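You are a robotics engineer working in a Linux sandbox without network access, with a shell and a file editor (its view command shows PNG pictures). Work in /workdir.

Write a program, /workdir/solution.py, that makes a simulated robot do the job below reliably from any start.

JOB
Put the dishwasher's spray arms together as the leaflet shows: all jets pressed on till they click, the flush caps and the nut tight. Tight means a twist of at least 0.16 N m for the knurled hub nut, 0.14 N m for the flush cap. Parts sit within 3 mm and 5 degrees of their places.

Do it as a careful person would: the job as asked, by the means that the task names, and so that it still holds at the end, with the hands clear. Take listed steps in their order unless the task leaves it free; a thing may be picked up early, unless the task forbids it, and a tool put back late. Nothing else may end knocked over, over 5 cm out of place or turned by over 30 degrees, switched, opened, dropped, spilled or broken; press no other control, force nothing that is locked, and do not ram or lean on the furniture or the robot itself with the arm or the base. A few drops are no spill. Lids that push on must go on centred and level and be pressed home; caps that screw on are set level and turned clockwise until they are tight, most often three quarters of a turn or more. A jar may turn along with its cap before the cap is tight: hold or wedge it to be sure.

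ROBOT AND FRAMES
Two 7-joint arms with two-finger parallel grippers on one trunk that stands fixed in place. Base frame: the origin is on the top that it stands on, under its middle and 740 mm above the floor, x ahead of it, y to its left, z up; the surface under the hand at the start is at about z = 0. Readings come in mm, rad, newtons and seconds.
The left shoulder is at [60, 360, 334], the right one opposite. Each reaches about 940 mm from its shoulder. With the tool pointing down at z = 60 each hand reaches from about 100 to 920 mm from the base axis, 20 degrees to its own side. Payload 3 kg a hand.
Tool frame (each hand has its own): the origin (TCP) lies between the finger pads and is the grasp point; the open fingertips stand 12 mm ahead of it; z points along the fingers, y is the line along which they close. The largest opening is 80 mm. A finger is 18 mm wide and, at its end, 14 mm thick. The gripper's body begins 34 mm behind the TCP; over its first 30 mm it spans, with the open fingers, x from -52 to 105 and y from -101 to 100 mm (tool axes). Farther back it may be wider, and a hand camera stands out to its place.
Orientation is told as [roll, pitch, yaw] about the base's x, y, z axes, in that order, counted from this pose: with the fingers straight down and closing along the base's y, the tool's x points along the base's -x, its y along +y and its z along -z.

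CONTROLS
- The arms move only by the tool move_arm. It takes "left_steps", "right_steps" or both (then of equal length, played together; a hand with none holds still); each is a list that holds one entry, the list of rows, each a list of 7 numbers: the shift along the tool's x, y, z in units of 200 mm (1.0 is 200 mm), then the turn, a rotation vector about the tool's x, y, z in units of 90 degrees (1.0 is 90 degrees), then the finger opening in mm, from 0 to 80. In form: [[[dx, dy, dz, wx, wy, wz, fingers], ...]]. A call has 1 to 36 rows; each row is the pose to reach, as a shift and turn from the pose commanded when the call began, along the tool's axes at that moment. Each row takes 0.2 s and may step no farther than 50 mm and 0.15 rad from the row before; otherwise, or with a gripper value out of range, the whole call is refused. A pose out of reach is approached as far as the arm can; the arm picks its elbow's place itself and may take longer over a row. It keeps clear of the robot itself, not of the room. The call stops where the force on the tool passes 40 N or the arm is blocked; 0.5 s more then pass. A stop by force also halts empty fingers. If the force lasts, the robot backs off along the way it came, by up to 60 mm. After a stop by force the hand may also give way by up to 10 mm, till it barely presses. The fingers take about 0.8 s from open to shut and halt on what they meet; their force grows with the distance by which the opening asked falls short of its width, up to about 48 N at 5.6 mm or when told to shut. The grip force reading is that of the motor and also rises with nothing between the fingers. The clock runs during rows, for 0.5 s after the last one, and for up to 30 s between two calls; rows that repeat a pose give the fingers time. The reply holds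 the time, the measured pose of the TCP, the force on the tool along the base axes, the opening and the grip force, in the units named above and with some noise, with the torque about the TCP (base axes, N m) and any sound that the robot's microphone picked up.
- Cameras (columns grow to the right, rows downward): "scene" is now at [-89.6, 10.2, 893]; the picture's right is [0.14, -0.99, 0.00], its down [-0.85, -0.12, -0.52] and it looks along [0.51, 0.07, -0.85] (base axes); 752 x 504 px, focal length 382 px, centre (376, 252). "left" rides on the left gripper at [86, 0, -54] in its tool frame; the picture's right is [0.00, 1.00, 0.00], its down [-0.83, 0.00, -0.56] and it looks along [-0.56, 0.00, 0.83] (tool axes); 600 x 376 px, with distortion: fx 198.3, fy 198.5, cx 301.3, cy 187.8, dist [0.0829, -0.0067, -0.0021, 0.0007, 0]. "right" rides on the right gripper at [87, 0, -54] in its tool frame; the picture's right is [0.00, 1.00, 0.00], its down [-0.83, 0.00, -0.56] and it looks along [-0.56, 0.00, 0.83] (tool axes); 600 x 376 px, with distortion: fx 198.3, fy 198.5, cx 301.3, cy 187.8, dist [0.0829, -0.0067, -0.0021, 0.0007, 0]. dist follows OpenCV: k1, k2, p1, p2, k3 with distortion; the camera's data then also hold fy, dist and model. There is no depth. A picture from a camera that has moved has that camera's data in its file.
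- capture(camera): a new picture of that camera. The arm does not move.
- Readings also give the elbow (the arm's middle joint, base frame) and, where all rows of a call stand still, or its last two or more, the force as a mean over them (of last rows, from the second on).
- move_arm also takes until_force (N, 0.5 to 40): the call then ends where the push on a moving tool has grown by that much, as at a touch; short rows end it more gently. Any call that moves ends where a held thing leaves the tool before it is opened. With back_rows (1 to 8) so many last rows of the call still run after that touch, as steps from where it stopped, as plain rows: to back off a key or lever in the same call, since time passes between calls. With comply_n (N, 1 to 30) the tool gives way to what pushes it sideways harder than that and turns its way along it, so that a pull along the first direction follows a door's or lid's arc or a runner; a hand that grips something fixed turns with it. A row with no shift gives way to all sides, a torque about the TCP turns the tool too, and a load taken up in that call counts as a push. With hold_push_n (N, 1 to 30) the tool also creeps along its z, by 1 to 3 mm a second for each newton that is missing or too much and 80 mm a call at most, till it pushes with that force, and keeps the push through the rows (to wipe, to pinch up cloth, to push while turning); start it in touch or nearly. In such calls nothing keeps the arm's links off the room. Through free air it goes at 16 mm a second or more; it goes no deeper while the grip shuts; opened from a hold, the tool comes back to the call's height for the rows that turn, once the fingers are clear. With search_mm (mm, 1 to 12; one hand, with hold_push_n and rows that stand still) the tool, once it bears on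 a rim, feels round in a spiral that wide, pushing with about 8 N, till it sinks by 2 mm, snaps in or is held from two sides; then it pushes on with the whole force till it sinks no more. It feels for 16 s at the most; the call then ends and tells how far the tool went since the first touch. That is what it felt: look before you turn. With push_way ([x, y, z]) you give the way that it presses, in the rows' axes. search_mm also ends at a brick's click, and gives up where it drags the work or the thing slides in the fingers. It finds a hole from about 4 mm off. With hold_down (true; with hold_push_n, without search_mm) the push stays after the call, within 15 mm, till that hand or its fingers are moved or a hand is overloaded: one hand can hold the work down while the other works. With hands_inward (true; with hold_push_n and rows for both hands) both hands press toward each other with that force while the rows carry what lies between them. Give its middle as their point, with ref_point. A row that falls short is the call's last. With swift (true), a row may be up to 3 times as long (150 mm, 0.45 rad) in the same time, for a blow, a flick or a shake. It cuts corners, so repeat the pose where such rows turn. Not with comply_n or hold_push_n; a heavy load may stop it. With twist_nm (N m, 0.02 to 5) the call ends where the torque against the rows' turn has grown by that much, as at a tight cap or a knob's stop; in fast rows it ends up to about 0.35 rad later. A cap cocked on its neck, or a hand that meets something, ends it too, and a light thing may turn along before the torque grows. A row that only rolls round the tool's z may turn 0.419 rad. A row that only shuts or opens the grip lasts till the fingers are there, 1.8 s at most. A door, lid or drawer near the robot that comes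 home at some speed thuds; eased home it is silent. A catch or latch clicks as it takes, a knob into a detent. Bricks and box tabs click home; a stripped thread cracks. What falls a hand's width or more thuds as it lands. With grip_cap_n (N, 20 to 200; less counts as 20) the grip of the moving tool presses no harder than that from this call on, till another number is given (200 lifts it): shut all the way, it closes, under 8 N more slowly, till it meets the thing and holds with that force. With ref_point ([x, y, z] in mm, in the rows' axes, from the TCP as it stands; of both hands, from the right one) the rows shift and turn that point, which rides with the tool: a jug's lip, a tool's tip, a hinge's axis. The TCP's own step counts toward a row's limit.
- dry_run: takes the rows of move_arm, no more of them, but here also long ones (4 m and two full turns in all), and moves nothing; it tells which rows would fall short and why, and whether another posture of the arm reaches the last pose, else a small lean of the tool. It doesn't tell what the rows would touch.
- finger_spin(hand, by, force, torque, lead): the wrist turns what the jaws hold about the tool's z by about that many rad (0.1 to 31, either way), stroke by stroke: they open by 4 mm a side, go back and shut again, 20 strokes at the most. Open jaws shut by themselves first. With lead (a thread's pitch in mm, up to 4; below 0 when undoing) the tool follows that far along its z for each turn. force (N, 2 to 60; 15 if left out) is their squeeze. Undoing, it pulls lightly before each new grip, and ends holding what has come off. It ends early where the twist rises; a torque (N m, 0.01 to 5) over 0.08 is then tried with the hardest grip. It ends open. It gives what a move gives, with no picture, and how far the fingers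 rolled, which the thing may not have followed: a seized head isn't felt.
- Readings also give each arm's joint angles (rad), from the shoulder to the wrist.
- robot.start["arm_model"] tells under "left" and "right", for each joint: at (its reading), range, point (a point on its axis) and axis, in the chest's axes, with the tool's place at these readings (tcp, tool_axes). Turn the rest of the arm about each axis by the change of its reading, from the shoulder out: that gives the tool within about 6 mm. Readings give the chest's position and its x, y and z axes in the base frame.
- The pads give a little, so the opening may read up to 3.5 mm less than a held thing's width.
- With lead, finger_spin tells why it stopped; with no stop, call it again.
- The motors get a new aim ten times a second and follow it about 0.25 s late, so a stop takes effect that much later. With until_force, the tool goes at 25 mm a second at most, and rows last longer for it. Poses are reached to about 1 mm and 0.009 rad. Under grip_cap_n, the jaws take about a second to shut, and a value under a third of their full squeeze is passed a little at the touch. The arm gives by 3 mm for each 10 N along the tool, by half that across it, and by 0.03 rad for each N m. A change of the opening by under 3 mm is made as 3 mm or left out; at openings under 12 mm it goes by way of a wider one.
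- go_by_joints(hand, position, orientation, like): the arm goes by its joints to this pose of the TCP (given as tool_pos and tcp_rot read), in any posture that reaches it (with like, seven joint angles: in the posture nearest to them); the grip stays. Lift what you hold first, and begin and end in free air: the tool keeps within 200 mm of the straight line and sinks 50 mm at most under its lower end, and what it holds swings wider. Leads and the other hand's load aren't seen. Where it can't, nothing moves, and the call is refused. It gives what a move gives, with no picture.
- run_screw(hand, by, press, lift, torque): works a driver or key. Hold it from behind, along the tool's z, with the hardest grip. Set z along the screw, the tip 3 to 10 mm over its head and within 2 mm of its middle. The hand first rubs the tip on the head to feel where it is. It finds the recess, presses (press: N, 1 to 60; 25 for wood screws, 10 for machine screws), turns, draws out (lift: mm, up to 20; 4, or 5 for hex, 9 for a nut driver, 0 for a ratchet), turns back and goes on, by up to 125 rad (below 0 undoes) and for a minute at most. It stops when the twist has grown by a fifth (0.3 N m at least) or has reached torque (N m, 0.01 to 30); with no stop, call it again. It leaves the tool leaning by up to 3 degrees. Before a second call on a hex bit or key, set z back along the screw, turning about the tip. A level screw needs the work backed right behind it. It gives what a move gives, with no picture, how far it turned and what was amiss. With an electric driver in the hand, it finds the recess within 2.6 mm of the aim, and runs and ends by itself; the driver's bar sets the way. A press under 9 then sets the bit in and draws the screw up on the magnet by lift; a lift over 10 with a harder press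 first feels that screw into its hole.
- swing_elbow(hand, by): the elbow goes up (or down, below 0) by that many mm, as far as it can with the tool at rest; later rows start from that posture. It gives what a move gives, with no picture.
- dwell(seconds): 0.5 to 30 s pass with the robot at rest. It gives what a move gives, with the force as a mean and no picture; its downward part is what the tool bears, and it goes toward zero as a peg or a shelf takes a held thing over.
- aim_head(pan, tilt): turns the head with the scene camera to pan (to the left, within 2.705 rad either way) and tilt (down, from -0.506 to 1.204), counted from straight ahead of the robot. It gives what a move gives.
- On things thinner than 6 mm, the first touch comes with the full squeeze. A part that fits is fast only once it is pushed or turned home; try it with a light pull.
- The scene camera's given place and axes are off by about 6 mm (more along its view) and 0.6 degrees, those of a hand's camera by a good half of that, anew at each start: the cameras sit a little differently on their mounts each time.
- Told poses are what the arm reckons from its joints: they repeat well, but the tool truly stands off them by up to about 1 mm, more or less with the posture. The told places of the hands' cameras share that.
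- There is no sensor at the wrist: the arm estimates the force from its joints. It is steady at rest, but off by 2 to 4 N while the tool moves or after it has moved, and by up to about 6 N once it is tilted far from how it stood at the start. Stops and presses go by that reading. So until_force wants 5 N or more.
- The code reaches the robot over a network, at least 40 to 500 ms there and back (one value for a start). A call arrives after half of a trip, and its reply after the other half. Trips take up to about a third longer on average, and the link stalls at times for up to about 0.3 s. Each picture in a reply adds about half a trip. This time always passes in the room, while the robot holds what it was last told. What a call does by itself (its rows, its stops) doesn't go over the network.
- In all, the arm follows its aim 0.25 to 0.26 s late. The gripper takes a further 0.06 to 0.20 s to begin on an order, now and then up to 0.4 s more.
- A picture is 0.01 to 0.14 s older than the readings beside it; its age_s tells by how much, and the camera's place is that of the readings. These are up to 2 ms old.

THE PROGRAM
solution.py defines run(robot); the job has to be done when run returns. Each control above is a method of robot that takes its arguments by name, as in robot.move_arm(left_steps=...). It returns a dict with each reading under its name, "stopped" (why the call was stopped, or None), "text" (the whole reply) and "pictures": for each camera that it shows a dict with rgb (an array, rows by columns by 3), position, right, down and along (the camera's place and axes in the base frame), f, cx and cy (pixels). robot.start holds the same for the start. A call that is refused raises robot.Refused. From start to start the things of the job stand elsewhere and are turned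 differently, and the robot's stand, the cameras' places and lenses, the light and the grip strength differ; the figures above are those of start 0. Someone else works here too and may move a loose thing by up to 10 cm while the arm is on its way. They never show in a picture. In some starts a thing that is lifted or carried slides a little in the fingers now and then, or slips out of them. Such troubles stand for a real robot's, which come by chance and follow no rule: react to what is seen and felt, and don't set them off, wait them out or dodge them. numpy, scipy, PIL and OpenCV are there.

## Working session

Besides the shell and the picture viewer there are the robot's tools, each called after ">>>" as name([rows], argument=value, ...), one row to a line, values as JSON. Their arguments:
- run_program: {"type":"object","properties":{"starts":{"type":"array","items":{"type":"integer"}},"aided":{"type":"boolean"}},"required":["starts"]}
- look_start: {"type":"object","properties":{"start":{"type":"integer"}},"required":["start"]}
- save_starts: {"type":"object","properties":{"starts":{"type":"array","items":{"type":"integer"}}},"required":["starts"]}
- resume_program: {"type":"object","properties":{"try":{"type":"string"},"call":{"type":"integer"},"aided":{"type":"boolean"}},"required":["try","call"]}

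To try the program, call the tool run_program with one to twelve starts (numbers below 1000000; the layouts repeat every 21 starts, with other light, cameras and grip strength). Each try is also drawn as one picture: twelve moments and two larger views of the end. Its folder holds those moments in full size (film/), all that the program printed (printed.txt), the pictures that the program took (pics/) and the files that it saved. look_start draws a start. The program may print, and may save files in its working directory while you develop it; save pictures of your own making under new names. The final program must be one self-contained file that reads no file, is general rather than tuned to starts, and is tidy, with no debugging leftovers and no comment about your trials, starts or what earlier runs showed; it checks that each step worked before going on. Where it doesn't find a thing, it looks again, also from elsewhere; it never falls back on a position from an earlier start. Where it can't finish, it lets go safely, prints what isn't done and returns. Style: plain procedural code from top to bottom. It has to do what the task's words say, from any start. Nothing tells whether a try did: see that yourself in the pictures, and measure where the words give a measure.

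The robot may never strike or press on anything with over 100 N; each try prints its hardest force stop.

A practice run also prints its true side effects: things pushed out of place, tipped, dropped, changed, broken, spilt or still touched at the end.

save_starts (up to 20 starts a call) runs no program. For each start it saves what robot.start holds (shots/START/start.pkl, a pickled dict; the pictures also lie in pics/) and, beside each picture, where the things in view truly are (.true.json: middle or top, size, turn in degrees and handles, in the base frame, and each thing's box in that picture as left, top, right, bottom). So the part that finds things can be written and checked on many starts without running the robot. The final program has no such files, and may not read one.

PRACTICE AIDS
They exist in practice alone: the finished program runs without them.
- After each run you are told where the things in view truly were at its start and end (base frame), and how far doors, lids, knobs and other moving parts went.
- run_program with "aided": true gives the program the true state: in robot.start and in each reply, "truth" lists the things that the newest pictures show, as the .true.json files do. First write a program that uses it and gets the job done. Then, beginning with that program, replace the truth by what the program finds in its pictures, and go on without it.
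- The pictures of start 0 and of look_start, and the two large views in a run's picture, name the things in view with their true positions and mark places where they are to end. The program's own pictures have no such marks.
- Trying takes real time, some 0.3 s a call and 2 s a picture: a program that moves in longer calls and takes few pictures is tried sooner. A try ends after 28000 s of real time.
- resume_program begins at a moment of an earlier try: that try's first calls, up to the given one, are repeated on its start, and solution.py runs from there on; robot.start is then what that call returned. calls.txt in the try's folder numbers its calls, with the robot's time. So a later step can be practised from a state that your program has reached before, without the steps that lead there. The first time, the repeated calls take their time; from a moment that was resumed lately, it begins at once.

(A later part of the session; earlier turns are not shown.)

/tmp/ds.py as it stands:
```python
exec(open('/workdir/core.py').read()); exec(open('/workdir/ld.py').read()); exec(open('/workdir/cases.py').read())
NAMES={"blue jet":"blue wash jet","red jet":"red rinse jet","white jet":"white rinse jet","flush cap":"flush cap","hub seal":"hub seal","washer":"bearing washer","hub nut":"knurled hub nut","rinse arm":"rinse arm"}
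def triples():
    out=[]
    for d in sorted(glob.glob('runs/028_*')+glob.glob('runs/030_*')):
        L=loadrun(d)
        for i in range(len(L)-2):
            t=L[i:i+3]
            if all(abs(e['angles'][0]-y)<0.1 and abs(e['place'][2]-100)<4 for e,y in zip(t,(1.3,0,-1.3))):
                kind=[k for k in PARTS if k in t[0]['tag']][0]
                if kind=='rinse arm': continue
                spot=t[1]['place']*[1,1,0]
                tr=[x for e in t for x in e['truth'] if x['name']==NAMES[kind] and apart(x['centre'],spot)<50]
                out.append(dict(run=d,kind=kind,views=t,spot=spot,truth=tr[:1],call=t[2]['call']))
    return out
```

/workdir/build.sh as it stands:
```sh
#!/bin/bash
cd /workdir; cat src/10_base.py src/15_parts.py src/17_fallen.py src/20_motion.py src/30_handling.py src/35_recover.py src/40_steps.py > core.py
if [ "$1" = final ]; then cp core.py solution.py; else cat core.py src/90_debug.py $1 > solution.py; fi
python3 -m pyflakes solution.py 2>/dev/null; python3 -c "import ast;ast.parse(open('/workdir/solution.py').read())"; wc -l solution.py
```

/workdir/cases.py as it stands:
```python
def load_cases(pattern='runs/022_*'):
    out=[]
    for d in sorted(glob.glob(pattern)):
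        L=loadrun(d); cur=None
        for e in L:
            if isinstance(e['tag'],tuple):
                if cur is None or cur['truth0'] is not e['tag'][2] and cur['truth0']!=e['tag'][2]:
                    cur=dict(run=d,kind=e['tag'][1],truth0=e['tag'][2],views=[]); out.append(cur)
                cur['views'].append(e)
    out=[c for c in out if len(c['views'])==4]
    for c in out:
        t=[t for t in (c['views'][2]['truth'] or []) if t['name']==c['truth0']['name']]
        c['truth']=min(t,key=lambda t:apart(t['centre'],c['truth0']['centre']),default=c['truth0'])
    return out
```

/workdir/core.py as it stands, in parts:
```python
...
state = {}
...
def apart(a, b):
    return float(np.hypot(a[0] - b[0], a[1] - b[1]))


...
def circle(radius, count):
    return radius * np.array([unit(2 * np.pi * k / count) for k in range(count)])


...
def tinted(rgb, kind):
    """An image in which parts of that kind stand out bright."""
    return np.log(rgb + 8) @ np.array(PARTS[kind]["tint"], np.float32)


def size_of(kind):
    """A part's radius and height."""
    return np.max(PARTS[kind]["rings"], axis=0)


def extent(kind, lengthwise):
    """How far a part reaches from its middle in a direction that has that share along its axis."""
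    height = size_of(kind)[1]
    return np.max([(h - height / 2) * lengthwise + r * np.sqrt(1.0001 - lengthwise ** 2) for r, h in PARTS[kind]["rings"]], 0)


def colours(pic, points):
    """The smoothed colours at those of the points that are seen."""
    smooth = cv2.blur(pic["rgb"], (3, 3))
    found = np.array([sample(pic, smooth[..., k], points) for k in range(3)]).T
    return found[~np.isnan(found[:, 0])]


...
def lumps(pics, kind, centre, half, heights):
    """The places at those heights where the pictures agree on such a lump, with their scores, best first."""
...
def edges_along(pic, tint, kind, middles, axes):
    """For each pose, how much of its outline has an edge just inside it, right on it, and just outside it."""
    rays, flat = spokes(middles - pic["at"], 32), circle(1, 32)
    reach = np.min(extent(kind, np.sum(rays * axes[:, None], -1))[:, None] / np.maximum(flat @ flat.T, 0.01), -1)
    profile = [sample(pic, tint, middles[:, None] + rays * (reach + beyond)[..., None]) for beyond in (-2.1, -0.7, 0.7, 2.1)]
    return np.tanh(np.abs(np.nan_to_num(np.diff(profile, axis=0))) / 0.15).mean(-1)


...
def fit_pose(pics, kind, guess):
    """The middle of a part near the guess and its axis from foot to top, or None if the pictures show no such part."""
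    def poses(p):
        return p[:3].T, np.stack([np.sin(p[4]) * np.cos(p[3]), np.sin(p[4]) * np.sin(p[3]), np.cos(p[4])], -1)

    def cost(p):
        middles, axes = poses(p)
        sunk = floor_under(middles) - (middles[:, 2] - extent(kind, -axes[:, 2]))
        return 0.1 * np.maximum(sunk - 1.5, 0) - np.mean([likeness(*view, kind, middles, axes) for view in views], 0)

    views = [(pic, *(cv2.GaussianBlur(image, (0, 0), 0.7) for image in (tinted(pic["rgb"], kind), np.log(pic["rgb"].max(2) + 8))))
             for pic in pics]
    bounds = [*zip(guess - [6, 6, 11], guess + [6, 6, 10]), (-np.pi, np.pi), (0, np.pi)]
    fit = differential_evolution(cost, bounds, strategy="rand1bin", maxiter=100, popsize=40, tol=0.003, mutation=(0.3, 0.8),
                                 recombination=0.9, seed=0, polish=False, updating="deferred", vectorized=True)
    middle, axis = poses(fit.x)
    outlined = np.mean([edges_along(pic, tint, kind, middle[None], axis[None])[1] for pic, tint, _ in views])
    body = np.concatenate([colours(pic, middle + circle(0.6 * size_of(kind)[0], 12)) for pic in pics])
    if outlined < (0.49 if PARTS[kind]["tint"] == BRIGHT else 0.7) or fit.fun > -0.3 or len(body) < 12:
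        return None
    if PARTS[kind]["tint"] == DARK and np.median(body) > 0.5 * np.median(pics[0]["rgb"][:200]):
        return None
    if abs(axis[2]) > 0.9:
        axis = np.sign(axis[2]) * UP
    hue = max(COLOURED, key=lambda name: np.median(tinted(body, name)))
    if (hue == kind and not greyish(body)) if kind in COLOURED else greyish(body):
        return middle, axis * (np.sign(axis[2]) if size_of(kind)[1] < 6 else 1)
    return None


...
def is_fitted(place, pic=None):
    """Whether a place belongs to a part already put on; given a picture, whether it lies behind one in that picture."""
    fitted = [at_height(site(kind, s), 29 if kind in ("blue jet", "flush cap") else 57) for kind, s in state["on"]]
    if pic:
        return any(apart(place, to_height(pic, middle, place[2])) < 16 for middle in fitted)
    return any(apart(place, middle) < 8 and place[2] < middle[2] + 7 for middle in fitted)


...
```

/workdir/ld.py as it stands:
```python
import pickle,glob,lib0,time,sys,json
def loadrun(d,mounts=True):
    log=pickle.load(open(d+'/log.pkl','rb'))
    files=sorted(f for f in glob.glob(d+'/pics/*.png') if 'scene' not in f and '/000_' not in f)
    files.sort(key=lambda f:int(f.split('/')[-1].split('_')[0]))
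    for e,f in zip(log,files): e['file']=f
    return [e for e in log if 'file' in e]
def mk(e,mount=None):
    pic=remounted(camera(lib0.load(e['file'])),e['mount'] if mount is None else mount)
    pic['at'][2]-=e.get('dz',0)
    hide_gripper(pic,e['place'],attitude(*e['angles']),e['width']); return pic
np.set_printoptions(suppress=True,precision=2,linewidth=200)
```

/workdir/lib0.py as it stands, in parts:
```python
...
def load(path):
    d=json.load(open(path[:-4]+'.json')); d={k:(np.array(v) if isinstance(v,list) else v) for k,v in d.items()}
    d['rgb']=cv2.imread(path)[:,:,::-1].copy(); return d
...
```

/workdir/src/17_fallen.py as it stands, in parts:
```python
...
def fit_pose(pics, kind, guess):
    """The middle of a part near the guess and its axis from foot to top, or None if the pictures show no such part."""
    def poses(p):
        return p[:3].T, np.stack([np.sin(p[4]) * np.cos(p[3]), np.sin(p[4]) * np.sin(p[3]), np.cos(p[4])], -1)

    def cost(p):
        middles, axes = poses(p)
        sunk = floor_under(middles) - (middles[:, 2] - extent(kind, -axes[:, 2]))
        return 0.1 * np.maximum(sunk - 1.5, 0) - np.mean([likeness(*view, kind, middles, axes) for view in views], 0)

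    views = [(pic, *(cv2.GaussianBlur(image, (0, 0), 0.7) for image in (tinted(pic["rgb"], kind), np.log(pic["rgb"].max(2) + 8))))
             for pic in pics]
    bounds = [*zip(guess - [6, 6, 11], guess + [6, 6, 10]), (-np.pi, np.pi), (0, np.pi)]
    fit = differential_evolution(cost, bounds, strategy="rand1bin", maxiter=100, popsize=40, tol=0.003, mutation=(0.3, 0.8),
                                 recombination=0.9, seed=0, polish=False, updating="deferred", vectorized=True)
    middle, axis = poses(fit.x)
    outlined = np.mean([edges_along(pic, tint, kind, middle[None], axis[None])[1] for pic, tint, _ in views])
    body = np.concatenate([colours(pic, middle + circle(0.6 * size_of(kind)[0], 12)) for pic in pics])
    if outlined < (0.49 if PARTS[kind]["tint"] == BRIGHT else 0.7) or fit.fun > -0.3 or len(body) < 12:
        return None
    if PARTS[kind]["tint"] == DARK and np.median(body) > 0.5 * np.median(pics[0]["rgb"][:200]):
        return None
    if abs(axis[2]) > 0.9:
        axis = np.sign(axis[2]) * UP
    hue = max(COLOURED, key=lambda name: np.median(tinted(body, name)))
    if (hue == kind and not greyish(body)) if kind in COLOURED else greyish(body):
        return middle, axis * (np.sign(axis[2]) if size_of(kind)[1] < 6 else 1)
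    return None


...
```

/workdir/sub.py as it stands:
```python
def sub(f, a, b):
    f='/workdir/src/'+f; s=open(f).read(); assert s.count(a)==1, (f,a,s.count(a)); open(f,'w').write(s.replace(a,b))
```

```bash
cd /workdir && cat > /tmp/evalT.py <<'E'
import os; os.environ['OMP_NUM_THREADS']='1'; os.environ['OPENBLAS_NUM_THREADS']='1'
exec(open('/tmp/ds.py').read()); cv2.setNumThreads(1)
T=pickle.load(open('/tmp/T.pkl','rb'))
U=[]
for t in T:
    if not any(u['run']==t['run'] and u['kind']==t['kind'] and apart(u['spot'],t['spot'])<12 and [x['centre'] for x in u['truth']]==[x['centre'] for x in t['truth']] and [x['tilt'] for x in u['truth']]==[x['tilt'] for x in t['truth']] for u in U): U.append(t)
def setup(t):
    e=t['views'][1]; state.update(arm=e['arm'],on=e['on']); return [mk(e) for e in t['views']]
E
cat > /tmp/a.py <<'E'
exec(open('/tmp/evalT.py').read())
print(len(U),sum(bool(t['truth']) for t in U))
_de=differential_evolution
def differential_evolution(cost,*a,**k):
    r=_de(cost,*a,**k); G['r']=r; G['cost']=cost; return r
G={}
for run,call in (('034_start70',823),('034_start77',485),('034_start75',532),('034_start79',544),('033_start65',523),('034_start70',1432),('034_start74',1306),('034_start79',1221),('034_start81',963),('034_start80',1360),('034_start78',734)):
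    t=[t for t in T if t['run']==run and t['call']==call][0]; pics=setup(t); kind=t['kind']; c=np.array(t['truth'][0]['centre'])
    gs=[(p,s) for p,s in lumps(pics,kind,t['spot'],42,range(4,64,4)) if not is_fitted(p)]
    print(run,call,kind,c,t['truth'][0]['tilt'],'guesses',[(p.round().tolist(),round(s,2)) for p,s in gs[:4]])
    for g in ([p for p,s in gs[:3] if apart(p,c)<12][:1]+[c]):
        r=fit_pose(pics,kind,g); x=G['r'].x
        ax=np.array([np.sin(x[4])*np.cos(x[3]),np.sin(x[4])*np.sin(x[3]),np.cos(x[4])])
        ol=[edges_along(p,cv2.GaussianBlur(tinted(p['rgb'],kind),(0,0),0.7),kind,x[None,:3],ax[None])[:,0].round(2).tolist() for p in pics]
        body=np.concatenate([colours(p,x[:3]+circle(0.6*size_of(kind)[0],12)) for p in pics])
        print('    ',r is not None,x[:3].round(1),np.degrees(x[3:]).round(),round(-G['r'].fun,2),ol,'grey',round(np.ptp(np.log(np.median(body,0)+8)),2),round(np.median(body)/np.median(pics[0]['rgb'][:200]),2))
E
time python3 /tmp/a.py
```

```text
266 85
034_start70 823 hub seal [348. -20.   2.] 0 guesses [([347.0, -21.0, 4.0], 0.93), ([331.0, -19.0, 28.0], 0.45), ([332.0, 20.0, 60.0], 0.19), ([304.0, -19.0, 60.0], 0.17)]
     False [352.  -20.6  13.7] [-179.  159.] 0.24 [[0.36000001430511475, 0.3700000047683716, 0.2800000011920929], [0.25, 0.27000001072883606, 0.27000001072883606], [0.3400000035762787, 0.38999998569488525, 0.3100000023841858]] grey 0.15 0.75
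     False [353.9 -19.2  11.4] [-177.  148.] 0.23 [[0.28999999165534973, 0.33000001311302185, 0.30000001192092896], [0.2800000011920929, 0.25, 0.20000000298023224], [0.3799999952316284, 0.38999998569488525, 0.30000001192092896]] grey 0.16 0.77
034_start77 485 hub seal [635. 471.   2.] 180 guesses [([634.0, 470.0, 4.0], 0.93), ([595.0, 475.0, 60.0], 0.25), ([624.0, 449.0, 44.0], 0.22), ([624.0, 493.0, 40.0], 0.2)]
     False [638.9 471.5  13.9] [-174.  129.] 0.26 [[0.4099999964237213, 0.49000000953674316, 0.44999998807907104], [0.5099999904632568, 0.8199999928474426, 0.7699999809265137], [0.5, 0.5400000214576721, 0.4399999976158142]] grey 0.16 0.91
     False [640.7 471.2  11.6] [175. 155.] 0.21 [[0.4000000059604645, 0.38999998569488525, 0.3199999928474426], [0.23000000417232513, 0.28999999165534973, 0.25999999046325684], [0.3799999952316284, 0.3700000047683716, 0.33000001311302185]] grey 0.17 0.85
034_start75 532 hub seal [461.  -2.  16.] 69 guesses [([466.0, 0.0, 20.0], 0.44), ([464.0, 20.0, 48.0], 0.3), ([464.0, -15.0, 36.0], 0.29), ([448.0, -3.0, 40.0], 0.29)]
     False [464.6   0.8  29.3] [-156.  125.] 0.28 [[0.5699999928474426, 0.6100000143051147, 0.5099999904632568], [0.30000001192092896, 0.699999988079071, 0.550000011920929], [0.3799999952316284, 0.4000000059604645, 0.3700000047683716]] grey 0.15 0.36
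     True [460.7  -2.1  16.1] [  7. 104.] 0.38 [[0.75, 0.9599999785423279, 0.7699999809265137], [0.699999988079071, 0.8899999856948853, 0.7099999785423279], [0.4699999988079071, 0.9200000166893005, 0.7099999785423279]] grey 0.11 0.23
034_start79 544 hub seal [ 388. -256.   13.] 25 guesses [([387.0, -254.0, 16.0], 0.67), ([382.0, -275.0, 44.0], 0.38), ([373.0, -294.0, 60.0], 0.24), ([354.0, -255.0, 60.0], 0.18)]
     False [ 392.5 -248.7   21.9] [-133.  123.] 0.26 [[0.4699999988079071, 0.75, 0.7200000286102295], [0.46000000834465027, 0.6899999976158142, 0.49000000953674316], [0.3799999952316284, 0.36000001430511475, 0.36000001430511475]] grey 0.14 0.51
     False [ 393.9 -250.4   19.9] [-141.  153.] 0.25 [[0.3199999928474426, 0.30000001192092896, 0.2800000011920929], [0.2800000011920929, 0.27000001072883606, 0.20999999344348907], [0.3499999940395355, 0.3499999940395355, 0.33000001311302185]] grey 0.11 0.47
033_start65 523 hub seal [ 389. -162.    2.] 0 guesses [([386.0, -164.0, 4.0], 0.85), ([385.0, -150.0, 24.0], 0.43), ([380.0, -179.0, 32.0], 0.27), ([419.0, -201.0, 36.0], 0.26)]
     False [ 392.  -163.9   13.8] [171. 130.] 0.28 [[0.5, 0.5400000214576721, 0.3799999952316284], [0.23999999463558197, 0.7799999713897705, 0.75], [0.4000000059604645, 0.47999998927116394, 0.3700000047683716]] grey 0.1 0.63
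     False [ 392.6 -164.3   12. ] [180. 161.] 0.23 [[0.41999998688697815, 0.4300000071525574, 0.36000001430511475], [0.25999999046325684, 0.36000001430511475, 0.3199999928474426], [0.33000001311302185, 0.44999998807907104, 0.3100000023841858]] grey 0.1 0.61
034_start70 1432 white jet [344. -20.   9.] 0 guesses [([340.0, -17.0, 16.0], 0.28), ([336.0, 15.0, 60.0], 0.16), ([360.0, -53.0, 60.0], 0.12), ([334.0, -54.0, 56.0], 0.12)]
     False [343.1 -19.9   9.5] [-87.   1.] 0.41 [[0.20999999344348907, 0.38999998569488525, 0.20000000298023224], [0.3100000023841858, 0.5, 0.20999999344348907], [0.36000001430511475, 0.4699999988079071, 0.23999999463558197]] grey 0.14 0.97
     False [343.1 -19.9   9.5] [-58.   1.] 0.41 [[0.2199999988079071, 0.38999998569488525, 0.1899999976158142], [0.3199999928474426, 0.5, 0.20999999344348907], [0.36000001430511475, 0.4699999988079071, 0.23999999463558197]] grey 0.14 0.97
034_start74 1306 white jet [554. 297.   9.] 0 guesses [([553.0, 298.0, 16.0], 0.28), ([584.0, 306.0, 60.0], 0.22), ([550.0, 261.0, 60.0], 0.19), ([548.0, 330.0, 56.0], 0.13)]
     False [555.6 297.1   9.6] [157.   4.] 0.33 [[0.3199999928474426, 0.3199999928474426, 0.25999999046325684], [0.36000001430511475, 0.5199999809265137, 0.25], [0.36000001430511475, 0.36000001430511475, 0.20000000298023224]] grey 0.13 1.23
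     False [555.8 297.1   9.4] [158.   5.] 0.33 [[0.30000001192092896, 0.3199999928474426, 0.2800000011920929], [0.36000001430511475, 0.5099999904632568, 0.25], [0.3499999940395355, 0.36000001430511475, 0.20000000298023224]] grey 0.13 1.22
034_start79 1221 white jet [488. 180.   9.] 90 guesses [([488.0, 179.0, 16.0], 0.31), ([462.0, 170.0, 52.0], 0.26), ([446.0, 149.0, 24.0], 0.24), ([462.0, 151.0, 28.0], 0.24)]
     False [485.8 180.1  11.4] [-34. 101.] 0.23 [[0.6100000143051147, 0.6100000143051147, 0.46000000834465027], [0.41999998688697815, 0.4399999976158142, 0.27000001072883606], [0.46000000834465027, 0.47999998927116394, 0.3499999940395355]] grey 0.1 0.99
     False [487.  181.6  11. ] [39. 65.] 0.23 [[0.6200000047683716, 0.6499999761581421, 0.4399999976158142], [0.5600000023841858, 0.4699999988079071, 0.2800000011920929], [0.36000001430511475, 0.44999998807907104, 0.3499999940395355]] grey 0.1 0.99
034_start81 963 white jet [306. -11.   9.] 0 guesses [([301.0, -9.0, 16.0], 0.26), ([301.0, 23.0, 56.0], 0.15), ([304.0, -42.0, 56.0], 0.13)]
     False [304.4 -11.    9.6] [2. 1.] 0.31 [[0.23999999463558197, 0.3400000035762787, 0.28999999165534973], [0.27000001072883606, 0.3700000047683716, 0.1899999976158142], [0.3400000035762787, 0.3499999940395355, 0.23000000417232513]] grey 0.11 1.04
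     False [304.4 -11.    9.5] [1. 1.] 0.31 [[0.23999999463558197, 0.3400000035762787, 0.28999999165534973], [0.27000001072883606, 0.3700000047683716, 0.1899999976158142], [0.3400000035762787, 0.3499999940395355, 0.23999999463558197]] grey 0.11 1.04
034_start80 1360 white jet [529. 163.   9.] 0 guesses [([532.0, 168.0, 16.0], 0.28), ([511.0, 129.0, 60.0], 0.24), ([507.0, 153.0, 40.0], 0.22), ([507.0, 181.0, 48.0], 0.2)]
     False [530.2 163.8   9.6] [-116.    3.] 0.35 [[0.30000001192092896, 0.46000000834465027, 0.28999999165534973], [0.41999998688697815, 0.41999998688697815, 0.25999999046325684], [0.5699999928474426, 0.5400000214576721, 0.2800000011920929]] grey 0.09 0.88
     False [530.3 163.9   9.4] [-76.   2.] 0.35 [[0.30000001192092896, 0.44999998807907104, 0.3100000023841858], [0.4300000071525574, 0.41999998688697815, 0.27000001072883606], [0.5600000023841858, 0.5400000214576721, 0.2800000011920929]] grey 0.1 0.88
034_start78 734 washer [411. -83.  14.] 114 guesses [([457.0, -40.0, 24.0], 0.28), ([430.0, -38.0, 24.0], 0.27), ([447.0, -74.0, 28.0], 0.27), ([430.0, -84.0, 48.0], 0.23)]
     True [412.2 -83.2  14.5] [ -4. 111.] 0.56 [[0.5400000214576721, 0.8100000023841858, 0.44999998807907104], [0.4300000071525574, 0.7699999809265137, 0.27000001072883606], [0.4000000059604645, 0.5699999928474426, 0.3499999940395355]] grey 0.14 0.97
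real	0m49.500s
user	0m48.399s
sys	0m0.479s
```

```bash
cd /workdir && cat > /tmp/a.py <<'E'
exec(open('/tmp/evalT.py').read())
_de=differential_evolution
def differential_evolution(cost,*a,**k):
    r=_de(cost,*a,**dict(k,maxiter=1)); G['r']=r; G['cost']=cost; return r
G={}
for t in U:
  if t['truth'] and t['kind'] in ('hub seal','washer'):
    pics=setup(t); kind=t['kind']; c=np.array(t['truth'][0]['centre']); tl=np.radians(t['truth'][0]['tilt'])
    fit_pose(pics,kind,c); cost=G['cost']
    r=_de(cost,[*zip(c-2.5,c+2.5),(-np.pi,np.pi),(max(0,tl-0.15),min(np.pi,tl+0.15))],popsize=20,seed=0,polish=False,updating='deferred',vectorized=True,tol=0.003,maxiter=40); x=r.x
    ax=np.array([np.sin(x[4])*np.cos(x[3]),np.sin(x[4])*np.sin(x[3]),np.cos(x[4])])
    ol=np.mean([edges_along(p,cv2.GaussianBlur(tinted(p['rgb'],kind),(0,0),0.7),kind,x[None,:3],ax[None])[:,0] for p in pics],0)
    print(t['run'],t['call'],kind,c,t['truth'][0]['tilt'],x[:3].round(1),np.degrees(x[3:]).round(),round(-r.fun,2),ol.round(2))
E
time python3 /tmp/a.py
```

```text
033_start65 523 hub seal [ 389. -162.    2.] 0 [ 387.5 -161.9    3.3] [76.  8.] -0.16 [0.8  0.94 0.47]
033_start67 583 washer [ 386. -353.   14.] 0 [ 385.4 -353.9   13.4] [172.   6.] 0.74 [0.77 0.96 0.5 ]
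033_start69 531 hub seal [ 352. -181.   26.] 14 [ 352.2 -179.1   27.9] [69. 21.] 0.02 [0.65 0.64 0.42]
033_start69 537 hub seal [ 352. -181.   26.] 14 [ 350.3 -181.4   28.5] [-133.   22.] -0.01 [0.65 0.77 0.49]
033_start70 520 hub seal [ 359. -153.   11.] 162 [ 359.  -151.9   11.6] [127. 162.] 0.14 [0.64 0.84 0.58]
033_start72 517 hub seal [ 348. -260.   14.] 0 [ 347.  -258.9   14.1] [177.   6.] 0.38 [0.7  0.9  0.48]
033_start72 635 washer [ 398. -258.   14.] 0 [ 397.4 -258.    13.8] [167.   2.] 0.8 [0.78 0.99 0.44]
033_start72 790 washer [ 394. -262.   14.] 0 [ 394.8 -261.5   13.1] [176.   6.] 0.79 [0.8  0.99 0.42]
033_start73 587 washer [ 425. -167.    6.] 0 [ 425.4 -166.6    6.2] [19.  2.] 0.68 [0.81 0.96 0.42]
034_start70 605 hub seal [ 359. -169.   18.] 49 [ 357.5 -169.1   18.9] [90. 49.] 0.46 [0.71 0.94 0.5 ]
034_start70 768 hub seal [ 359. -168.   18.] 47 [ 357.8 -168.7   17.2] [94. 47.] 0.38 [0.62 0.92 0.55]
034_start70 823 hub seal [348. -20.   2.] 0 [347.1 -18.8   3.1] [79.  9.] -0.27 [0.83 0.93 0.48]
034_start73 655 washer [ 427. -181.    6.] 0 [ 427.3 -180.7    6.2] [75.  3.] 0.62 [0.81 0.87 0.35]
034_start73 813 washer [333. -19.   2.] 0 [332.  -19.    2.3] [107.   7.] 0.4 [0.47 0.61 0.27]
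034_start74 1018 washer [ 392. -307.   14.] 0 [ 391.9 -307.9   13.2] [169.   6.] 0.74 [0.77 0.97 0.57]
034_start75 532 hub seal [461.  -2.  16.] 69 [458.5  -3.1  16. ] [13. 76.] 0.2 [0.52 0.65 0.53]
034_start75 556 hub seal [461.  -2.  16.] 69 [461.4  -1.7  17.2] [-177.   68.] 0.35 [0.84 0.98 0.46]
034_start75 979 hub seal [462.  -2.  16.] 68 [459.5  -2.1  15.9] [ 7. 71.] 0.2 [0.55 0.68 0.54]
034_start75 997 hub seal [462.  -2.  16.] 68 [461.4  -2.6  16. ] [-173.   74.] 0.36 [0.7  0.93 0.66]
034_start75 1135 hub seal [462.  -2.  16.] 69 [460.8  -2.1  18.2] [33. 64.] 0.22 [0.48 0.67 0.59]
034_start75 1153 hub seal [462.  -2.  16.] 69 [462.6  -1.9  17.3] [-177.   69.] 0.36 [0.87 0.99 0.49]
034_start76 660 washer [463. -52.   2.] 180 [463.9 -51.7   3. ] [179. 171.] 0.38 [0.53 0.59 0.25]
034_start77 485 hub seal [635. 471.   2.] 180 [634.6 471.6   2.9] [-84. 172.] -0.27 [0.8  0.86 0.55]
034_start78 734 washer [411. -83.  14.] 114 [412.2 -83.2  14.5] [ -4. 111.] 0.56 [0.48 0.72 0.35]
034_start78 752 washer [411. -83.  14.] 114 [412.3 -82.9  15.2] [ -2. 111.] 0.59 [0.45 0.72 0.36]
034_start79 544 hub seal [ 388. -256.   13.] 25 [ 387.  -257.2   10.8] [-91.  27.] 0.06 [0.65 0.89 0.69]
034_start81 530 hub seal [ 343. -271.   14.] 0 [ 343.3 -269.6   14.5] [122.   8.] 0.4 [0.71 0.84 0.49]
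034_start82 592 washer [ 449. -281.    2.] 0 [ 448.  -281.8    2.3] [-81.   7.] 0.39 [0.6  0.67 0.27]
real	0m16.822s
user	0m15.702s
sys	0m0.729s
```

```bash
cd /workdir && cat > /tmp/fix.py <<'E'
import sys; sys.path.insert(0,'/workdir')
from sub import sub
sub('17_fallen.py','''    views = [(pic, *(cv2.GaussianBlur(image, (0, 0), 0.7) for image in (tinted(pic["rgb"], kind), np.log(pic["rgb"].max(2) + 8))))
             for pic in pics]
''','''    sign = -1 if kind == "hub seal" else 1
    views = [(pic, *(cv2.GaussianBlur(image, (0, 0), 0.7) for image in (tinted(pic["rgb"], kind), sign * np.log(pic["rgb"].max(2) + 8))))
             for pic in pics]
''')
E
python3 /tmp/fix.py && ./build.sh && cat > /tmp/feat.py <<'E'
exec(open('/tmp/evalT.py').read())
_de=differential_evolution
def differential_evolution(cost,*a,**k):
    r=_de(cost,*a,**k); G['r']=r; G['cost']=cost; return r
G={}
part=int(sys.argv[1]); R=[]
for i,t in enumerate(U):
    if i%2!=part: continue
    pics=setup(t); kind=t['kind']
    gs=[(p,s) for p,s in lumps(pics,kind,t['spot'],42,range(4,44,4)) if not is_fitted(p)]
    for k,(g,ls) in enumerate(gs[:3]):
        r=fit_pose(pics,kind,g); x=G['r'].x
        ax=np.array([np.sin(x[4])*np.cos(x[3]),np.sin(x[4])*np.sin(x[3]),np.cos(x[4])])
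        ol=np.array([edges_along(p,cv2.GaussianBlur(tinted(p['rgb'],kind),(0,0),0.7),kind,x[None,:3],ax[None])[:,0] for p in pics])
        R.append(dict(i=i,k=k,ls=ls,g=g,x=x,ax=ax,score=-G['r'].fun,ol=ol,ok=r is not None,fitted=is_fitted(x[:3]),foot=x[2]-extent(kind,-ax[2])))
    pickle.dump(R,open(f'/tmp/R{part}.pkl','wb'))
E
(python3 /tmp/feat.py 0 & python3 /tmp/feat.py 1; wait) 2>&1 | tail
```

```text
1403 solution.py
Still running in the background as job /tmp/bash_jobs.1000/3db976916336 (pid 3080).
```

```bash
cd /workdir && ls /tmp/bash_jobs.1000/3db976916336 && cat /tmp/bash_jobs.1000/3db976916336/rc; ls -la /tmp/R0.pkl /tmp/R1.pkl; wc -l src/*.py; cat src/10_base.py
```

```text
pid
stderr
stdout
waiter
-rw-r--r-- 1 agent agent 94464 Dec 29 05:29 /tmp/R0.pkl
-rw-r--r-- 1 agent agent 95114 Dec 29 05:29 /tmp/R1.pkl
  314 src/10_base.py
   99 src/15_parts.py
  103 src/17_fallen.py
  153 src/20_motion.py
  298 src/30_handling.py
  128 src/35_recover.py
  226 src/40_steps.py
   82 src/90_debug.py
   50 src/dbg.py
   12 src/log.py
 1465 total
"""Assembles the dishwasher's spray arms in the order of the leaflet.

Lengths are in mm, angles in rad, places in the robot's base frame.
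"""
import itertools

import cv2
import numpy as np
from scipy.ndimage import gaussian_filter1d, map_coordinates
from scipy.optimize import differential_evolution, least_squares
from scipy.spatial.transform import Rotation

HANDS = ("left", "right")
SIDE = {"left": 1, "right": -1}
OTHER = {"left": "right", "right": "left"}
UP = np.array([0.0, 0.0, 1.0])
TOOL_DOWN = np.diag([-1.0, 1.0, -1.0])
LEVEL = np.zeros(3)
CROSSWISE = np.array([0.0, 0.0, np.pi / 2])
TIP, FINGER, WRIST, WRIST_LINK = 12.4, 14.0, 207.0, 88.0
SHOULDER = {"left": np.array([60.0, 360.0, 334.0]), "right": np.array([60.0, -360.0, 334.0])}
FOLDED, NEAREST, FARTHEST = 226.0, 155.0, 770.0
TRAVEL, HIGH, SLANT = 110.0, 220.0, 0.45

WASH_NIPPLES, NECKS, RINSE_NIPPLES = (-154, -112, -70, 70, 112, 154), (-208, 208), (-124, -72, 72, 124)
BAR_TOP, NIPPLE_TOP, NECK_TOP, RINSE_TOP, SPINDLE_TOP, STUD_TOP = 20.0, 27.5, 28.5, 48.0, 50.0, 68.0
RINSE_HEIGHT, NOZZLE, BORE = 23.5, 2.3, 2.8
SUPPORTS, TRAY_RIM = (0.0, 4.0, 12.0), 12.0

# rings: silhouette as (radius, height); holes: radius of the hole in its foot and in its top; tint: mix of log colours in which
# it is bright; tips: fingertip height over its foot when gripped; width: opening when gripped; sites: its places along the arm
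DARK, BRIGHT = (-1 / 3,) * 3, (1 / 3,) * 3
RINSE_JET = {"rings": ((9, 0), (9, 11), (4.5, 17)), "holes": (5.7, NOZZLE), "tips": 4.5, "width": 16.8}
PARTS = {
    "blue jet": {"rings": ((10.5, 0), (10.5, 11), (4.5, 17)), "holes": (5.7, NOZZLE), "tint": (-1, 0, 1), "tips": 4.5, "width": 19.7,
                 "sites": WASH_NIPPLES},
    "white jet": dict(RINSE_JET, tint=BRIGHT, sites=(-72, 72)),
    "red jet": dict(RINSE_JET, tint=(1, -1, 0), sites=(124, -124)),
    "flush cap": {"rings": ((15.7, 0), (15.7, 6), (14.7, 13), (13.7, 14)), "holes": (12, 0), "tint": DARK, "tips": 3.0, "width": 30.5,
                  "sites": NECKS},
    "hub seal": {"rings": ((17.6, 0), (17.6, 4)), "holes": (8.4, 8.4), "tint": DARK, "tips": 0.0, "width": 31.0, "sites": (0,)},
    "rinse arm": {"rings": ((20, 0), (20, 16)), "holes": (8, 8), "tint": DARK, "tips": 8.5, "width": 39.6, "sites": (0,)},
    "washer": {"rings": ((15, 0), (15, 4)), "holes": (8, 8), "tint": BRIGHT, "tips": 0.0, "width": 29.2, "sites": (0,)},
    "hub nut": {"rings": ((13, 0), (16.2, 6.5), (16.2, 14)), "holes": (4.2, 4.2), "tint": (0.5, 0.5, -1), "tips": 4.0, "width": 32.7,
                "sites": (0,)},
}
COLOURED = ("blue jet", "red jet", "hub nut")

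state = {}


class Setback(Exception):
    """A step did not go as planned."""


# ---------------------------------------------------------------- geometry

def unit(angle):
    return np.array([np.cos(angle), np.sin(angle), 0.0])


def at_height(point, z):
    return np.array([point[0], point[1], z], float)


def apart(a, b):
    return float(np.hypot(a[0] - b[0], a[1] - b[1]))


def wrap(angle, period=2 * np.pi):
    return (angle + period / 2) % period - period / 2


def attitude(yaw=0.0, pitch=0.0, roll=0.0):
    """The axes of a tool that is turned about itself by yaw, and then tilted about the base's x and y."""
    return Rotation.from_euler("zxy", [yaw, roll, pitch]).as_matrix() @ TOOL_DOWN


def angles_of(turn):
    """The yaw, pitch and roll of a tool that has made this turn from pointing straight down."""
    return turn.as_euler("zxy")[[0, 2, 1]]


def circle(radius, count):
    return radius * np.array([unit(2 * np.pi * k / count) for k in range(count)])


def normalised(vectors):
    return vectors / np.linalg.norm(vectors, axis=-1, keepdims=True)


def spokes(axes, count):
    """Unit vectors all round each of the axes."""
    first = np.cross(axes, [0.48, 0.6, 0.64])
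    return circle(1, count)[:, :2] @ normalised(np.stack([first, np.cross(axes, first)], -2))


def along_arm(arm, s, z=0.0):
    return at_height(arm, z) + s * unit(arm[2])


# ---------------------------------------------------------------- cameras

def camera(raw):
    return {"rgb": raw["rgb"].astype(np.float32), "seen": np.ones(raw["rgb"].shape[:2], np.float32),
            "at": np.array(raw["position"], float), "axes": np.array([raw["right"], raw["down"], raw["along"]], float),
            "lens": (raw["f"], raw.get("fy", raw["f"]), raw["cx"], raw["cy"]), "dist": raw.get("dist", np.zeros(5))}


def remounted(pic, mount):
    """The picture with its camera shifted (mm) and turned (mrad) along the camera's own axes."""
    return dict(pic, at=pic["at"] + mount[:3] @ pic["axes"], axes=Rotation.from_rotvec(mount[3:6] / 1000).as_matrix() @ pic["axes"])


def project(pic, points):
    local = (np.asarray(points, float) - pic["at"]) @ pic["axes"].T
    depth = np.maximum(local[..., 2], 1e-3)
    x, y = local[..., 0] / depth, local[..., 1] / depth
    r2 = np.minimum(x * x + y * y, 6.0)
    k1, k2, p1, p2, k3 = pic["dist"]
    gain = 1 + r2 * (k1 + r2 * (k2 + r2 * k3))
    u = x * gain + 2 * p1 * x * y + p2 * (r2 + 2 * x * x)
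    v = y * gain + p1 * (r2 + 2 * y * y) + 2 * p2 * x * y
    fx, fy, cx, cy = pic["lens"]
    return np.stack([fx * u + cx, fy * v + cy], -1)


def to_height(pic, points, z):
    """Slides points along their lines of sight to the height z."""
    sight = np.asarray(points, float) - pic["at"]
    return pic["at"] + sight * ((z - pic["at"][2]) / sight[..., 2:])


def hide_gripper(pic, pos, rot, width):
    """Marks the fingers and the gripper's body as not seen."""
    seen = pic["seen"]
    for side in (-1, 1):
        for sections in (((13, 10, -2, 15), (-9, 10, -2, 15)), ((-7, 10, 6, 16), (-36, 12, 14, 32))):
            corners = [[x, side * (width / 2 + y), z] for z, half, *ys in sections for x in (-half, half) for y in ys]
            hull = cv2.convexHull(project(pic, pos + np.array(corners) @ rot.T).round().astype(np.int32))
            cv2.fillConvexPoly(seen, hull, 0)
    seen[int(project(pic, pos + rot @ [0, 0, -28])[1]):] = 0


def sample(pic, image, points):
    """The image's values at points in space; NaN where they are not seen."""
    uv = project(pic, points)
    where = [uv[..., 1], uv[..., 0]]
    values = map_coordinates(image, where, order=1, mode="nearest")
    return np.where(map_coordinates(pic["seen"], where, order=1) > 0.99, values, np.nan)


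def top_view(pic, centre, z, half, step):
    """The picture redrawn on the level plane at z: colours, where it is seen, and each pixel's place."""
    x, y = (middle + np.arange(-reach, reach + step / 2, step) for middle, reach in zip(centre, np.broadcast_to(half, 2)))
    places = np.stack(np.broadcast_arrays(x[:, None], y[None, :], float(z)), -1)
    uv = project(pic, places).astype(np.float32)
    rgb = cv2.remap(pic["rgb"], uv, None, cv2.INTER_LINEAR, borderMode=cv2.BORDER_REPLICATE)
    return rgb, cv2.remap(pic["seen"], uv, None, cv2.INTER_LINEAR) > 0.99, places


def mean_over(image, zone):
    """The mean over that zone around every pixel."""
    return cv2.filter2D(image, -1, (zone / zone.sum()).astype(np.float32), borderType=cv2.BORDER_REPLICATE)


def ring_mean(image, step, inner, outer, sector=None):
    """The mean over a ring, or over one eighth of it, around every pixel."""
    ticks = np.arange(-int(outer / step + 1), int(outer / step + 1) + 1) * step
    x, y = np.meshgrid(ticks, ticks, indexing="ij")
    kernel = (np.hypot(x, y) >= inner) & (np.hypot(x, y) <= outer)
    if sector is not None:
        kernel &= np.abs(wrap(np.arctan2(y, x) - sector * np.pi / 4)) <= np.pi / 7
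    return mean_over(image, kernel)


def peaks(score, places, least, spacing, most=40):
    """The places and values of the score's local maxima, best first."""
    size = 2 * int(spacing) + 1
    rows, cols = np.nonzero((score >= cv2.dilate(score, np.ones((size, size), np.uint8))) & (score > least))
    order = np.argsort(-score[rows, cols])[:most]
    return [(places[rows[k], cols[k]].copy(), float(score[rows[k], cols[k]])) for k in order]


def centre_bore(pic, image, guess, radius):
    """The middle of a dark round bore near the guess, or None if there is no such bore."""
    rays = circle(1, 32)
    steps = np.arange(max(0.0, radius - 3), radius + 2.3, 0.05)
    centre = np.array(guess, float)
    for _ in range(3):
        profile = sample(pic, image, centre + rays[:, None] * steps[:, None])
        if np.isnan(profile[:, steps < radius + 1]).any():
            return None
        profile = np.nan_to_num(profile)
        dark, bright = np.median(profile[:, 0]), np.percentile(profile.max(1), 15)
        lit = profile > (dark + bright) / 2
        found = lit.any(1)
        if bright < 1.15 * dark + 4 or found.sum() < 26:
            return None
        terms, edge = np.c_[rays[found, :2], np.ones(found.sum())], steps[lit.argmax(1)][found]
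        fit = np.linalg.lstsq(terms, edge, rcond=None)[0]
        centre[:2] += fit[:2]
    round_enough = np.std(terms @ fit - edge) < 0.2 + 0.05 * radius
    return centre if round_enough and abs(fit[2] - radius) < 0.9 + 0.05 * radius else None


def dark_spots(pic, centre, z, half, radius):
    """The dark spots of about that radius on the plane at z, within half of the centre, clearest first."""
    step = max(0.6, radius / 5)
    rgb, seen, places = top_view(pic, centre, z, np.add(half, radius + 3), step)
    light = np.log(rgb.max(2) + 8)
    rim = np.min([ring_mean(light, step, radius + 0.3, radius + 2.2, k) for k in range(8)], axis=0)
    score = (rim - ring_mean(light, step, 0, 0.65 * radius)) * seen
    return [place for place, _ in peaks(score, places, 0.1, 2 * radius / step)]


def find_bores(pic, centre, z, half, radius):
    """Those of the dark spots that are round bores of just that radius."""
    image = pic["rgb"].max(2)
    bores = [centre_bore(pic, image, spot, radius) for spot in dark_spots(pic, centre, z, half, radius)]
    return [bore for bore in bores if bore is not None]


def outline(pic, foot, rings, image, reach):
    """Fits the silhouette of an upright round part, given as (radius, height) rings over its foot.

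    The part is bright in the image. Returns the fitted foot, the share of the outline that was
    found, and by how much its radius is greater than given.
    """
    rays = circle(1, 72)
    foot, share, swell = np.array(foot, float), 0.0, 0.0
    for width in (reach, max(1.5, reach / 2), 1.3):
        top = foot[2] + max(h for _, h in rings)
        rims = np.array([to_height(pic, foot + h * UP + (r + swell) * rays, top) for r, h in rings])
        rim = rims[np.argmax(np.sum(rims * rays, -1), 0), np.arange(len(rays))]
        steps = np.arange(-width - 1, width + 1.01, 0.1)
        profile = sample(pic, image, rim[:, None] + rays[:, None] * steps[:, None])
        slope = -gaussian_filter1d(np.nan_to_num(profile), 4, axis=1, order=1, mode="nearest")[:, 10:-10] * 10
        best = slope.argmax(1)
        good = ~np.isnan(profile).any(1) & (slope.max(1) > 0.04) & (best > 0) & (best < slope.shape[1] - 1)
        if good.sum() < 10:
            return foot, 0.0, swell
        terms, edge = np.c_[rays[good, :2], np.ones(good.sum())], steps[10:-10][best[good]]
        fit = least_squares(lambda p: np.r_[terms @ p - edge, 0.6 * p[2]], np.zeros(3), loss="soft_l1", f_scale=0.15)
        foot[:2] += fit.x[:2]
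        share, swell = np.sum(np.abs(fit.fun[:-1]) < 0.7) / len(rays), swell + fit.x[2]
    return foot, share, swell


def match_row(pic, marks, guess, reach, stretch=0.015):
    """Finds a bar by its bores. marks are (distance along the bar, height, radius).

    Returns its pose (x, y, heading) and the pairs of mark and seen place, or None.
    """
    length = max(abs(s) for s, _, _ in marks)
    half = np.minimum(reach + length * (abs(unit(guess[2])[:2]) + 0.1), 270)
    found = {kind: find_bores(pic, guess, kind[0], half, kind[1]) for kind in {mark[1:] for mark in marks}}
    pairs = [(k, bore) for k, mark in enumerate(marks) for bore in found[mark[1:]]
             if apart(bore, along_arm(guess, mark[0])) < reach + 0.5 * abs(mark[0]) * min(1, reach / 100)]
    index = np.array([k for k, _ in pairs], int)
    s = np.array([marks[k][0] for k in index], float)
    seen = np.array([complex(bore[0], bore[1]) for _, bore in pairs])
    best, best_rank = None, None
    for i, j in itertools.combinations(range(len(pairs)), 2):
        if s[i] == s[j]:
            continue
        axis = (seen[j] - seen[i]) / (s[j] - s[i])
        middle = seen[i] - s[i] * axis
        shift = abs(middle - complex(guess[0], guess[1]))
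        if abs(abs(axis) - 1) > stretch + 0.8 / abs(s[j] - s[i]) or abs(wrap(np.angle(axis) - guess[2])) > np.pi / 2 or shift > reach:
            continue
        fits = np.abs(middle + s * axis - seen) < 1.2 + 25 * stretch
        rank = (len(set(index[fits])), -shift)
        if best is None or rank > best_rank:
            best, best_rank = fits, rank
    if best is None or best_rank[0] < 3:
        return None
    axis = np.sum((s[best] - s[best].mean()) * seen[best])
    axis /= abs(axis)
    middle = np.mean(seen[best] - s[best] * axis)
    pose = np.array([middle.real, middle.imag, guess[2] + wrap(np.angle(axis) - guess[2])])
    return pose, [(marks[k], bore) for (k, bore), fit in zip(pairs, best) if fit]


def spot_wash_arm(pic):
    """The rough pose of the wash arm, a dark tapered bar with a darker hub, in a picture of the whole table."""
    rgb, seen, places = top_view(pic, (450, 0), 15, (300, 500), 4)
    light = np.log(rgb.mean(2) + 8)
    light[~seen] = np.percentile(light[seen], 70)
    x, y = np.meshgrid(*[np.arange(-240, 241, 4)] * 2, indexing="ij")
    best, pose = -1.0, None
    for heading in np.radians(np.arange(30, 151, 3)):
        s, t = abs(x * np.cos(heading) + y * np.sin(heading)), abs(y * np.cos(heading) - x * np.sin(heading))
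        zone = (s < 238) & (t < 62) & ((s > 25) | (t < 42))
        shade = np.where(np.hypot(s, t) < 42, -1.6, -1.0 * ((s < 228) & (t < 33 - s / 17)))
        shade = (shade - shade[zone].mean()) * zone
        spread = np.maximum(mean_over(light ** 2, zone) - mean_over(light, zone) ** 2, 0) + 0.01
        score = cv2.filter2D(light, -1, shade / zone.sum()) / np.sqrt(spread * np.mean(shade[zone] ** 2))
        if score.max() > best:
            best, pose = score.max(), np.r_[places[np.unravel_index(score.argmax(), score.shape)][:2], heading]
    return pose


def solve_mount(views, arm):
    """The camera's offset on its mount that best explains several views of the wash arm's bores."""
    def misfit(p):
        errors = [p[:3] / 60, p[3:6] / 100, p[9:] / 15]
        for pic, pairs in views:
            model = [along_arm(p[6:9], s, z + p[9]) for (s, z, _), _ in pairs]
            errors.append((project(remounted(pic, p), model) - project(pic, [bore for _, bore in pairs])).ravel())
        return np.concatenate(errors)

    fit = least_squares(misfit, np.r_[np.zeros(6), arm, 0.0], loss="soft_l1", f_scale=0.3, x_scale=[1] * 8 + [0.01, 1])
    return fit.x[:6], fit.x[6:9], fit.x[9], np.percentile(np.abs(fit.fun[7:]), 85)cat: /tmp/bash_jobs.1000/3db976916336/rc: No such file or directory
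```

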